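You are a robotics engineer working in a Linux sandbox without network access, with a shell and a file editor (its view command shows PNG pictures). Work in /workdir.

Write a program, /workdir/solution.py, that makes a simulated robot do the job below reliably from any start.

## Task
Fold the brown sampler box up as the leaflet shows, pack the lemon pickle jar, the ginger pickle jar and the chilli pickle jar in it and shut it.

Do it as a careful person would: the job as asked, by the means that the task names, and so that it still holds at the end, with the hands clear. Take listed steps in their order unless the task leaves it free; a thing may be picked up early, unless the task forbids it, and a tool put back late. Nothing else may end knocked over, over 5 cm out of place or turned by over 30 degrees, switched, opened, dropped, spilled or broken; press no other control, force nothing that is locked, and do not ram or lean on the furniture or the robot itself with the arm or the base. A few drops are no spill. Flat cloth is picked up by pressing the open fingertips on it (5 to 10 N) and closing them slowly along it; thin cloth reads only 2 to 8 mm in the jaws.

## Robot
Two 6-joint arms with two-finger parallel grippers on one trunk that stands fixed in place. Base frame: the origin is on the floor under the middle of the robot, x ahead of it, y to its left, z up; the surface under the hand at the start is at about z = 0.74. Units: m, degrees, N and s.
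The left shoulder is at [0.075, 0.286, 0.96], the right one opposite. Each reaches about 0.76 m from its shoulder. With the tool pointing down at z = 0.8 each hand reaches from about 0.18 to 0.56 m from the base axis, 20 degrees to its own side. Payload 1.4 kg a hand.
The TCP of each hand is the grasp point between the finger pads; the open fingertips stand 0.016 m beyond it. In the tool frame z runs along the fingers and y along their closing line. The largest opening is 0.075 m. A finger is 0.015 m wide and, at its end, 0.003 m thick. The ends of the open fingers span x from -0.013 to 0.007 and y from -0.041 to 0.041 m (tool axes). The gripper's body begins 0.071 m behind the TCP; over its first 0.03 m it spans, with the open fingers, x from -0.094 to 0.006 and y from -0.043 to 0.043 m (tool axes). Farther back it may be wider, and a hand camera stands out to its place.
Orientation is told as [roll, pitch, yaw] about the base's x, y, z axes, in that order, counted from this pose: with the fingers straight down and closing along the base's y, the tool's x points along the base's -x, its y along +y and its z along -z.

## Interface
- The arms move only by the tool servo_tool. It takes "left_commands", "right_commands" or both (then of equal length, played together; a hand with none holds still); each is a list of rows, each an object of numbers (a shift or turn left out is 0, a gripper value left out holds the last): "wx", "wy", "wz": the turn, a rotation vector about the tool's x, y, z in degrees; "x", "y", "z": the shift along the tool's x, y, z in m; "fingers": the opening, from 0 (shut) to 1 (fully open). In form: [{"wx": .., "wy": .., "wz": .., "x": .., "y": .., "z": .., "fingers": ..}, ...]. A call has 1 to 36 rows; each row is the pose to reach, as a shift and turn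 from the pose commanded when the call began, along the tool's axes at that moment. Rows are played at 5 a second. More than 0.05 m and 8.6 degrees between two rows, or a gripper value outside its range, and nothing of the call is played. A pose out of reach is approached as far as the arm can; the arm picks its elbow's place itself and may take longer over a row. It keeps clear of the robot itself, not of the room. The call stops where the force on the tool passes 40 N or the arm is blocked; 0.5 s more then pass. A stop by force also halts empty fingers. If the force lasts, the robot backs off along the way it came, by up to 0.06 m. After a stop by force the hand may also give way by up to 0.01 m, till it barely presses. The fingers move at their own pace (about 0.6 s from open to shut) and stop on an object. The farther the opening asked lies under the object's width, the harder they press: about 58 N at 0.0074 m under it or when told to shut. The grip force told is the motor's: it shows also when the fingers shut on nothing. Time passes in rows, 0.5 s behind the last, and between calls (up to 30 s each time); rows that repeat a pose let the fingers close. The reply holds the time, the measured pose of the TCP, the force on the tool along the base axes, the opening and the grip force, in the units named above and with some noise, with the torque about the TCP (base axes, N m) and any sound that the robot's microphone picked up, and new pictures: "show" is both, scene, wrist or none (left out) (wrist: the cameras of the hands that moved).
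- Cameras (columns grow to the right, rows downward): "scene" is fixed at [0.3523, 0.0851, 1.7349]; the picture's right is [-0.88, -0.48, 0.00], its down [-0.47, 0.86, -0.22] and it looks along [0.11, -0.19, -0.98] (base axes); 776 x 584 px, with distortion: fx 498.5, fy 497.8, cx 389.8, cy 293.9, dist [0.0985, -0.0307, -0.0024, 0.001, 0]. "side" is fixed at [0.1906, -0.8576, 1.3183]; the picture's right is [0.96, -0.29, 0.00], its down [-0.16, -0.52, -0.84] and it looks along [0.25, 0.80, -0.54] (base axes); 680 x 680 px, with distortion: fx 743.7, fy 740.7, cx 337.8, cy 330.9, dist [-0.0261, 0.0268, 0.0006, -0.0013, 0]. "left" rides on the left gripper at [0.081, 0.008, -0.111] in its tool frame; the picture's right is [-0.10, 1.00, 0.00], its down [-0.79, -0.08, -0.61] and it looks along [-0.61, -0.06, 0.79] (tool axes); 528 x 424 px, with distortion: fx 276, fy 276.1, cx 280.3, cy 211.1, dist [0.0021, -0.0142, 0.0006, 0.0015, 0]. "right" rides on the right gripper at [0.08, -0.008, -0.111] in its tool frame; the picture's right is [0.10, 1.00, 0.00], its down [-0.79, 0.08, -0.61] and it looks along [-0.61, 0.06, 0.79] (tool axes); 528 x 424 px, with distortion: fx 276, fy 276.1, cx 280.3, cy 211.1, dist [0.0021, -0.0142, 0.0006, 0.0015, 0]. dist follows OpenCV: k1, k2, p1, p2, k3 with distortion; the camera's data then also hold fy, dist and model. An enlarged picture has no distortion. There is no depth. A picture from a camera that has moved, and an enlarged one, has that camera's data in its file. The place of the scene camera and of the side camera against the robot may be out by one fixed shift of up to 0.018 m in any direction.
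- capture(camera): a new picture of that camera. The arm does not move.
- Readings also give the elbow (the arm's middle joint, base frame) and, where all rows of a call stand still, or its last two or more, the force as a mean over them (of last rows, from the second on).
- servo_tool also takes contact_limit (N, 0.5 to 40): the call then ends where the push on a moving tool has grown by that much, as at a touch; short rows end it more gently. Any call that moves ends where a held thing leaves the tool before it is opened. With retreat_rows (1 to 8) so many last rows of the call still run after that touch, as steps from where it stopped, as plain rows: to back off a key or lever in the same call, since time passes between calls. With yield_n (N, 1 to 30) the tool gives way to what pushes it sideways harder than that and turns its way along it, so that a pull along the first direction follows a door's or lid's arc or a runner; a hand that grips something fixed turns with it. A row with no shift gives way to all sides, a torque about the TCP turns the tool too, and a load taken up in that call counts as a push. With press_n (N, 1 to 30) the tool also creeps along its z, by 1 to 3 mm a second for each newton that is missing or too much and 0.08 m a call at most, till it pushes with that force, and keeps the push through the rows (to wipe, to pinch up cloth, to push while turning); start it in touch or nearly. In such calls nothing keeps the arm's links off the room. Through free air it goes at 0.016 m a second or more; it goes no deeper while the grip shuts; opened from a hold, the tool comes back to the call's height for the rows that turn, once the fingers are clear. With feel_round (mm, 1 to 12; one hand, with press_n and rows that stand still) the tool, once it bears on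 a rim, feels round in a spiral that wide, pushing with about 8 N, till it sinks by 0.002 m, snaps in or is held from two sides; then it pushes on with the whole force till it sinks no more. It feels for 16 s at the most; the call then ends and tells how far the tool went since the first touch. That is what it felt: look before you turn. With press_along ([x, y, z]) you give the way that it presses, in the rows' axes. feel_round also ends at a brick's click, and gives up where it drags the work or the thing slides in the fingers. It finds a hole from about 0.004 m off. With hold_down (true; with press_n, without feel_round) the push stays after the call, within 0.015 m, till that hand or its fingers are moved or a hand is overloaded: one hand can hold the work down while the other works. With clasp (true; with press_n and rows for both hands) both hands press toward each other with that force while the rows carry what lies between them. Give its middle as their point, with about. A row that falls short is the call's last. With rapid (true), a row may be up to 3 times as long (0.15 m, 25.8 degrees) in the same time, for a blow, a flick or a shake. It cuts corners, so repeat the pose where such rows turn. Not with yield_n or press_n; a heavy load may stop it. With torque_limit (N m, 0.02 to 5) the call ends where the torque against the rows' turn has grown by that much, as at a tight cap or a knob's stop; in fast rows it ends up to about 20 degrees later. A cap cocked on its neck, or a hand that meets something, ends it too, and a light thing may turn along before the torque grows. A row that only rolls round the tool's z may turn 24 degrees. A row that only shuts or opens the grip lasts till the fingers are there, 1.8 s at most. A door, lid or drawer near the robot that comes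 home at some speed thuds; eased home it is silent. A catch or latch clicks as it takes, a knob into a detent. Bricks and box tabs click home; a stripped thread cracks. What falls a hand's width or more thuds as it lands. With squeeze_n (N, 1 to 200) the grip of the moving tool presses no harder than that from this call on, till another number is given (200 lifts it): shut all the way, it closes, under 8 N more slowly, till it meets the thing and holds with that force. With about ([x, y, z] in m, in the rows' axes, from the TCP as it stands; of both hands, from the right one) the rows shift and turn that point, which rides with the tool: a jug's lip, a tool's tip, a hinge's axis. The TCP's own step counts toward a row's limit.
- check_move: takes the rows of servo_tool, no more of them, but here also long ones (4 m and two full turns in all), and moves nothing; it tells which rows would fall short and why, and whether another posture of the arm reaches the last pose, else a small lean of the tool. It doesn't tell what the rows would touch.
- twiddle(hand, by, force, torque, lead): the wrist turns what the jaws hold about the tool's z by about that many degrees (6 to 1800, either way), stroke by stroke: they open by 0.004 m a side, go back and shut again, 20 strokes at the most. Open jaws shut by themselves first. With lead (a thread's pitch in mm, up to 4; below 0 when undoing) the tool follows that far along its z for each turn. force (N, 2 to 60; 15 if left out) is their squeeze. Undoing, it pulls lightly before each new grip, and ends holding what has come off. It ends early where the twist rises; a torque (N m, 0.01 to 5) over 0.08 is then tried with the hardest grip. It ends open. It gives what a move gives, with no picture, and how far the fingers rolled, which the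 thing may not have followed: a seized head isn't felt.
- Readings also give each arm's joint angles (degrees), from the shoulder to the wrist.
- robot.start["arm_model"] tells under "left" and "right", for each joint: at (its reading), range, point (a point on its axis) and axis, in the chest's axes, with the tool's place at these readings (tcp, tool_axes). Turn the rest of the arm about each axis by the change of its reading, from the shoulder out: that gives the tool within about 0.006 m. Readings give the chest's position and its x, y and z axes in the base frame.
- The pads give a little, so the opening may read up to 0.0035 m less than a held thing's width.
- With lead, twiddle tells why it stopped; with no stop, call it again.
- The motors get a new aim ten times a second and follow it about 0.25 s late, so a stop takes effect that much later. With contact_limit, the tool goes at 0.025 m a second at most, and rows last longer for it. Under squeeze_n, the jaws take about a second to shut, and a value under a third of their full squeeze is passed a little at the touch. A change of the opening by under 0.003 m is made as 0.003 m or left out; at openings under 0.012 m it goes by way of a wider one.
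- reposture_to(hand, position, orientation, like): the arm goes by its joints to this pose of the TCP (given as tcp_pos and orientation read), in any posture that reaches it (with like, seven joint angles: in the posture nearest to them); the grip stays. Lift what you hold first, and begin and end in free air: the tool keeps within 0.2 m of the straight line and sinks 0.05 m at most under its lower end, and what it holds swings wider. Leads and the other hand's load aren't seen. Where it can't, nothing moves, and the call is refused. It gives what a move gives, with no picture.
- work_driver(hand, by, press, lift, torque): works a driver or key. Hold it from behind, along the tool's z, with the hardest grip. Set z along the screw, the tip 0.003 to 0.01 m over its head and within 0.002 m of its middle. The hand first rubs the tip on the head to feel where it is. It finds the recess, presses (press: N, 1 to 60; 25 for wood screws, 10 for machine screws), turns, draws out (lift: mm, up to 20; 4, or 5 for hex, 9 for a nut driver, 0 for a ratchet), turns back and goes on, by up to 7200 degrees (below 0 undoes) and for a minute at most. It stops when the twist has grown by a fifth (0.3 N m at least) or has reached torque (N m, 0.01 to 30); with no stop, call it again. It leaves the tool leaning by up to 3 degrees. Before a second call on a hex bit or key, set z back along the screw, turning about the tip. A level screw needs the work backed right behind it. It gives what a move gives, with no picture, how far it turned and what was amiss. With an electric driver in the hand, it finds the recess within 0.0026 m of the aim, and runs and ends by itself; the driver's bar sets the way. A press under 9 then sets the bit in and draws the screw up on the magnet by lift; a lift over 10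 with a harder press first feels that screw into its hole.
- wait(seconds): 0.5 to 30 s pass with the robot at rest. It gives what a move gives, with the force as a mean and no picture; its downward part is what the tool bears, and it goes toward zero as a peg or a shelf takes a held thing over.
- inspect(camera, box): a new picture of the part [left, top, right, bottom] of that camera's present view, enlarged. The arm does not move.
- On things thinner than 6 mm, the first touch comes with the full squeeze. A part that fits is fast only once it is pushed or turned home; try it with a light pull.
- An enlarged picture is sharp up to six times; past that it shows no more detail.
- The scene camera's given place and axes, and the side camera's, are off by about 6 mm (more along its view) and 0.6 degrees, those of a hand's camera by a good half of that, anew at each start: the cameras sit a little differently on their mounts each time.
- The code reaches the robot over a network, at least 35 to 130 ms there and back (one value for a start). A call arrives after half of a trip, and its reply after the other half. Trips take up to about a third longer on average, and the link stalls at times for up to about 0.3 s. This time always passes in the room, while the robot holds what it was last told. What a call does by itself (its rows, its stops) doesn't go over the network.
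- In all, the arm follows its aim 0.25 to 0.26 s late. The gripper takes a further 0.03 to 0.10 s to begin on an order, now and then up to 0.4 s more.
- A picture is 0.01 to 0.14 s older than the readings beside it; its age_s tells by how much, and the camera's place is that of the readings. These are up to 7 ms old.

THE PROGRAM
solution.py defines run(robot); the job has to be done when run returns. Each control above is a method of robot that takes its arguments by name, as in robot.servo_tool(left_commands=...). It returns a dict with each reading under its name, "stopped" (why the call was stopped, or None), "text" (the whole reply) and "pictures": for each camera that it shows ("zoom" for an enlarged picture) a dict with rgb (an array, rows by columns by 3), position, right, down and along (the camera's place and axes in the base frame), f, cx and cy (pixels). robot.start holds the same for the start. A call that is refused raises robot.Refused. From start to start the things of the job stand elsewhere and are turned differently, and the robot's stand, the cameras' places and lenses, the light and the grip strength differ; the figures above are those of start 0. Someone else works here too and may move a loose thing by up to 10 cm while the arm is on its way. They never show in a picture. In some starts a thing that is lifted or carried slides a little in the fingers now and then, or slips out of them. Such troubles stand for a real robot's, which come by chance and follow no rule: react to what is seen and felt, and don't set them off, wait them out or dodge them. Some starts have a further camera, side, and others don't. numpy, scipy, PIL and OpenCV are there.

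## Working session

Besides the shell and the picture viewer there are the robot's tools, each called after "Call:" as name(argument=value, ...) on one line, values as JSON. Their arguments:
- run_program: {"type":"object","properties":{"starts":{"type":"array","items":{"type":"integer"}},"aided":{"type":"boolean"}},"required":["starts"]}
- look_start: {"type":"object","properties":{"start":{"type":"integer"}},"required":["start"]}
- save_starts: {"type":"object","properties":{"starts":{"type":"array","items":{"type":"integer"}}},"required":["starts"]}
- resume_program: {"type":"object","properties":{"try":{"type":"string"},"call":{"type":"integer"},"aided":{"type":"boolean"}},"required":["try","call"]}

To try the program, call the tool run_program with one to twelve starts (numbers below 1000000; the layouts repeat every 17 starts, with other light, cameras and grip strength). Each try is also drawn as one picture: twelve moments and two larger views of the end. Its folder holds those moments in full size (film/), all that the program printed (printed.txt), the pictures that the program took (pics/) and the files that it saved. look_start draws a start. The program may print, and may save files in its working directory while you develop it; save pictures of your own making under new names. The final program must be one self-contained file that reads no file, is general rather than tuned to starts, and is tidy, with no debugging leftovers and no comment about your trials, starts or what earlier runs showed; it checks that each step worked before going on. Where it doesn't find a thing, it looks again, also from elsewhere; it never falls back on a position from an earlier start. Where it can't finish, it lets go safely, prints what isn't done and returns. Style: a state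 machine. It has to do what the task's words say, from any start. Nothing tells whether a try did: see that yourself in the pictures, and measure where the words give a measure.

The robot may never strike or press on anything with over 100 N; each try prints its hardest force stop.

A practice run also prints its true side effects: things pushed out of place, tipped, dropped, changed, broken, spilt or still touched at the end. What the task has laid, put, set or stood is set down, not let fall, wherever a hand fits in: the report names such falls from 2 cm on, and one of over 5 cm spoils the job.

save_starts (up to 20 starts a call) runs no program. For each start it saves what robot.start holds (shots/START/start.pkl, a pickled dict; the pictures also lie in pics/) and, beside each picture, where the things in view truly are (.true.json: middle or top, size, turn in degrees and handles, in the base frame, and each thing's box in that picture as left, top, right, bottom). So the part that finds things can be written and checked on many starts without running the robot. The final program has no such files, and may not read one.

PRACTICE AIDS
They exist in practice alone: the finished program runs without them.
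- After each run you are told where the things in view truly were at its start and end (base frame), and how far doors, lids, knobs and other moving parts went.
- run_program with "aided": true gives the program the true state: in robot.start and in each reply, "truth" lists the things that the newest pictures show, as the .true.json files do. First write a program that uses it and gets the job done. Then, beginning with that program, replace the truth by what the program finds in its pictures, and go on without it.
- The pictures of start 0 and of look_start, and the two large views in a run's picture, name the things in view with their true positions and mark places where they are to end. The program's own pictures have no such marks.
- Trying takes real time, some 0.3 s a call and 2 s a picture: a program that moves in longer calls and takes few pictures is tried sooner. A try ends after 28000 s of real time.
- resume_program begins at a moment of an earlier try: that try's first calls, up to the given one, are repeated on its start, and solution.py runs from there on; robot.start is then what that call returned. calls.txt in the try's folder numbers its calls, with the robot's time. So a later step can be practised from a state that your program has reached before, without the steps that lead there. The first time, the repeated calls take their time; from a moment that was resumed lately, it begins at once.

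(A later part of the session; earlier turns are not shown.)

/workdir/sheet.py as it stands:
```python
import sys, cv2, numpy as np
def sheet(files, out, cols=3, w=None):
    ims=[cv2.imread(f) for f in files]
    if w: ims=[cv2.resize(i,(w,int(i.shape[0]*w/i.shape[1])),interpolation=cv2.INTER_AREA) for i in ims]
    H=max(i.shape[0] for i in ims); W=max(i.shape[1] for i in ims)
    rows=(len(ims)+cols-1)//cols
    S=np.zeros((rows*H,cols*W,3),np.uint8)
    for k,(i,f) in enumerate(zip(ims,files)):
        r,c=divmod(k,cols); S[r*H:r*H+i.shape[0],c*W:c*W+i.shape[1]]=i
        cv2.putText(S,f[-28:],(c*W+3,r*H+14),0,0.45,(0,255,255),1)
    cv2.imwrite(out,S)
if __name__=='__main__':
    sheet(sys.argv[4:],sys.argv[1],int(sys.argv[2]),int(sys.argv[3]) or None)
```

View /workdir/v/b.png

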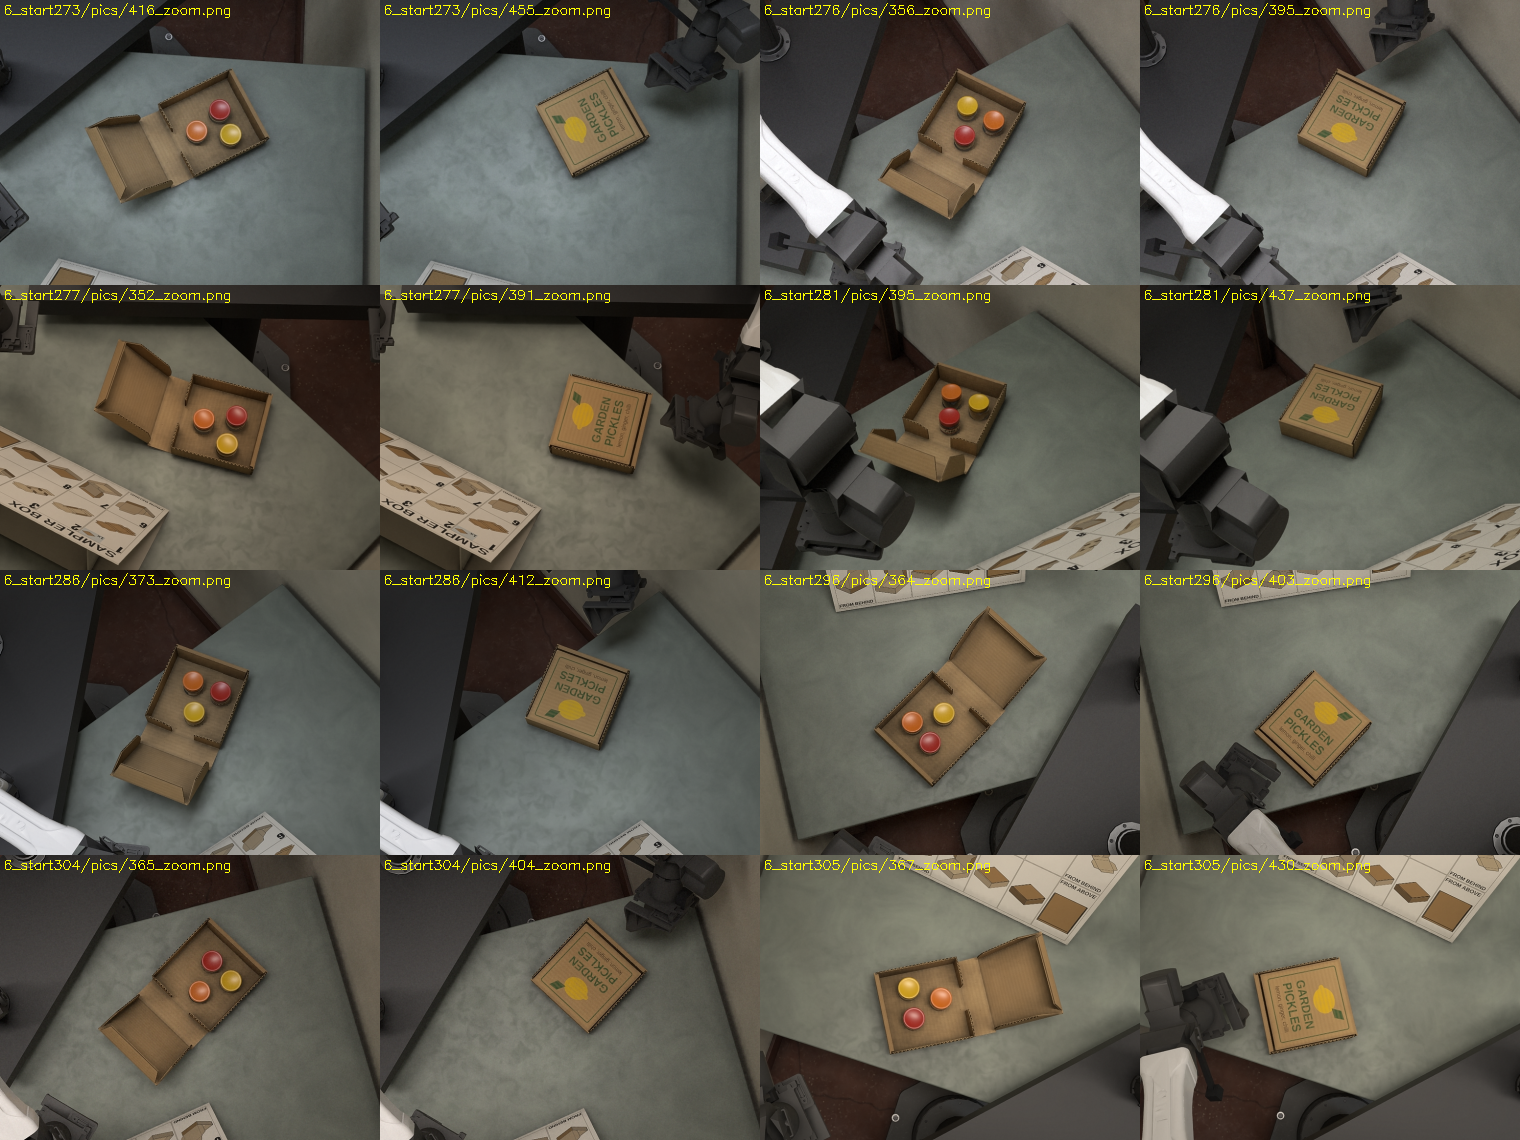

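```bash
cd /workdir && R=runs/136_start273; python3 sheet.py v/a.png 3 500 $R/pics/159_zoom.png $R/pics/162_left.png $R/pics/166_right.png $R/pics/179_zoom.png $R/pics/181_left.png $R/pics/186_right.png; sed -n 140,170p $R/calls.txt | tr '\n' ';'; cmp solution.py final135.py && cmp solution.py $R/solution.py && echo identical
```

```text
140 355.0 s servo_tool;141 355.9 s servo_tool;142 357.2 s servo_tool;143 357.9 s servo_tool;144 358.9 s servo_tool;145 362.2 s servo_tool;146 363.0 s reposture_to;147 365.5 s servo_tool;148 366.3 s reposture_to;149 366.3 s inspect;150 370.8 s servo_tool;151 370.9 s capture;152 371.0 s inspect;153 375.9 s servo_tool;154 380.1 s servo_tool;155 380.2 s capture;156 380.3 s inspect;157 386.1 s servo_tool;158 386.2 s capture;159 390.9 s servo_tool;160 391.0 s capture;161 392.6 s servo_tool;162 394.2 s servo_tool;163 397.2 s servo_tool;164 397.3 s inspect;165 397.4 s capture;166 402.2 s servo_tool;167 405.7 s servo_tool;168 408.1 s servo_tool;169 408.2 s capture;170 410.7 s servo_tool;identical
```

View /workdir/v/a.png

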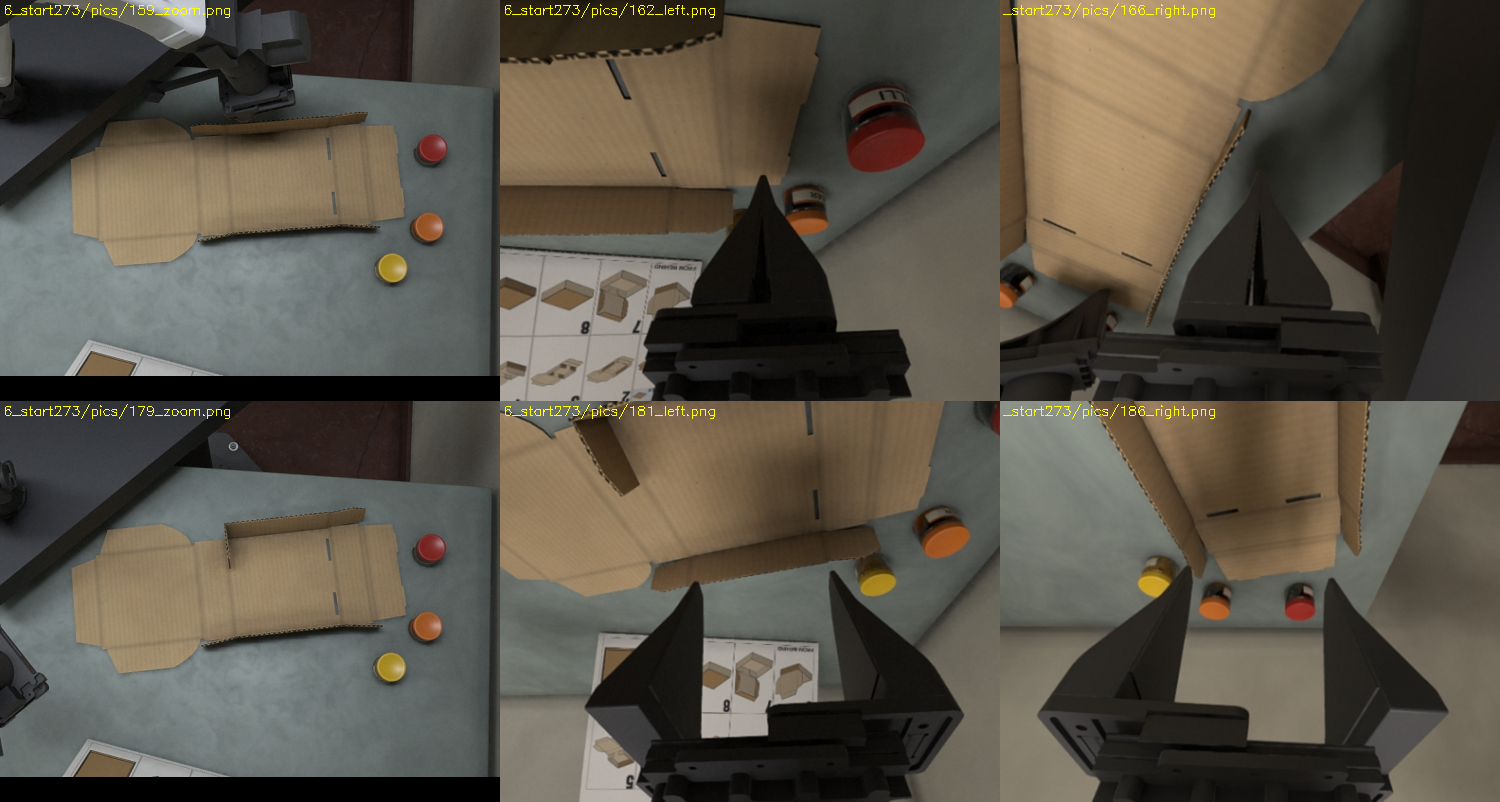

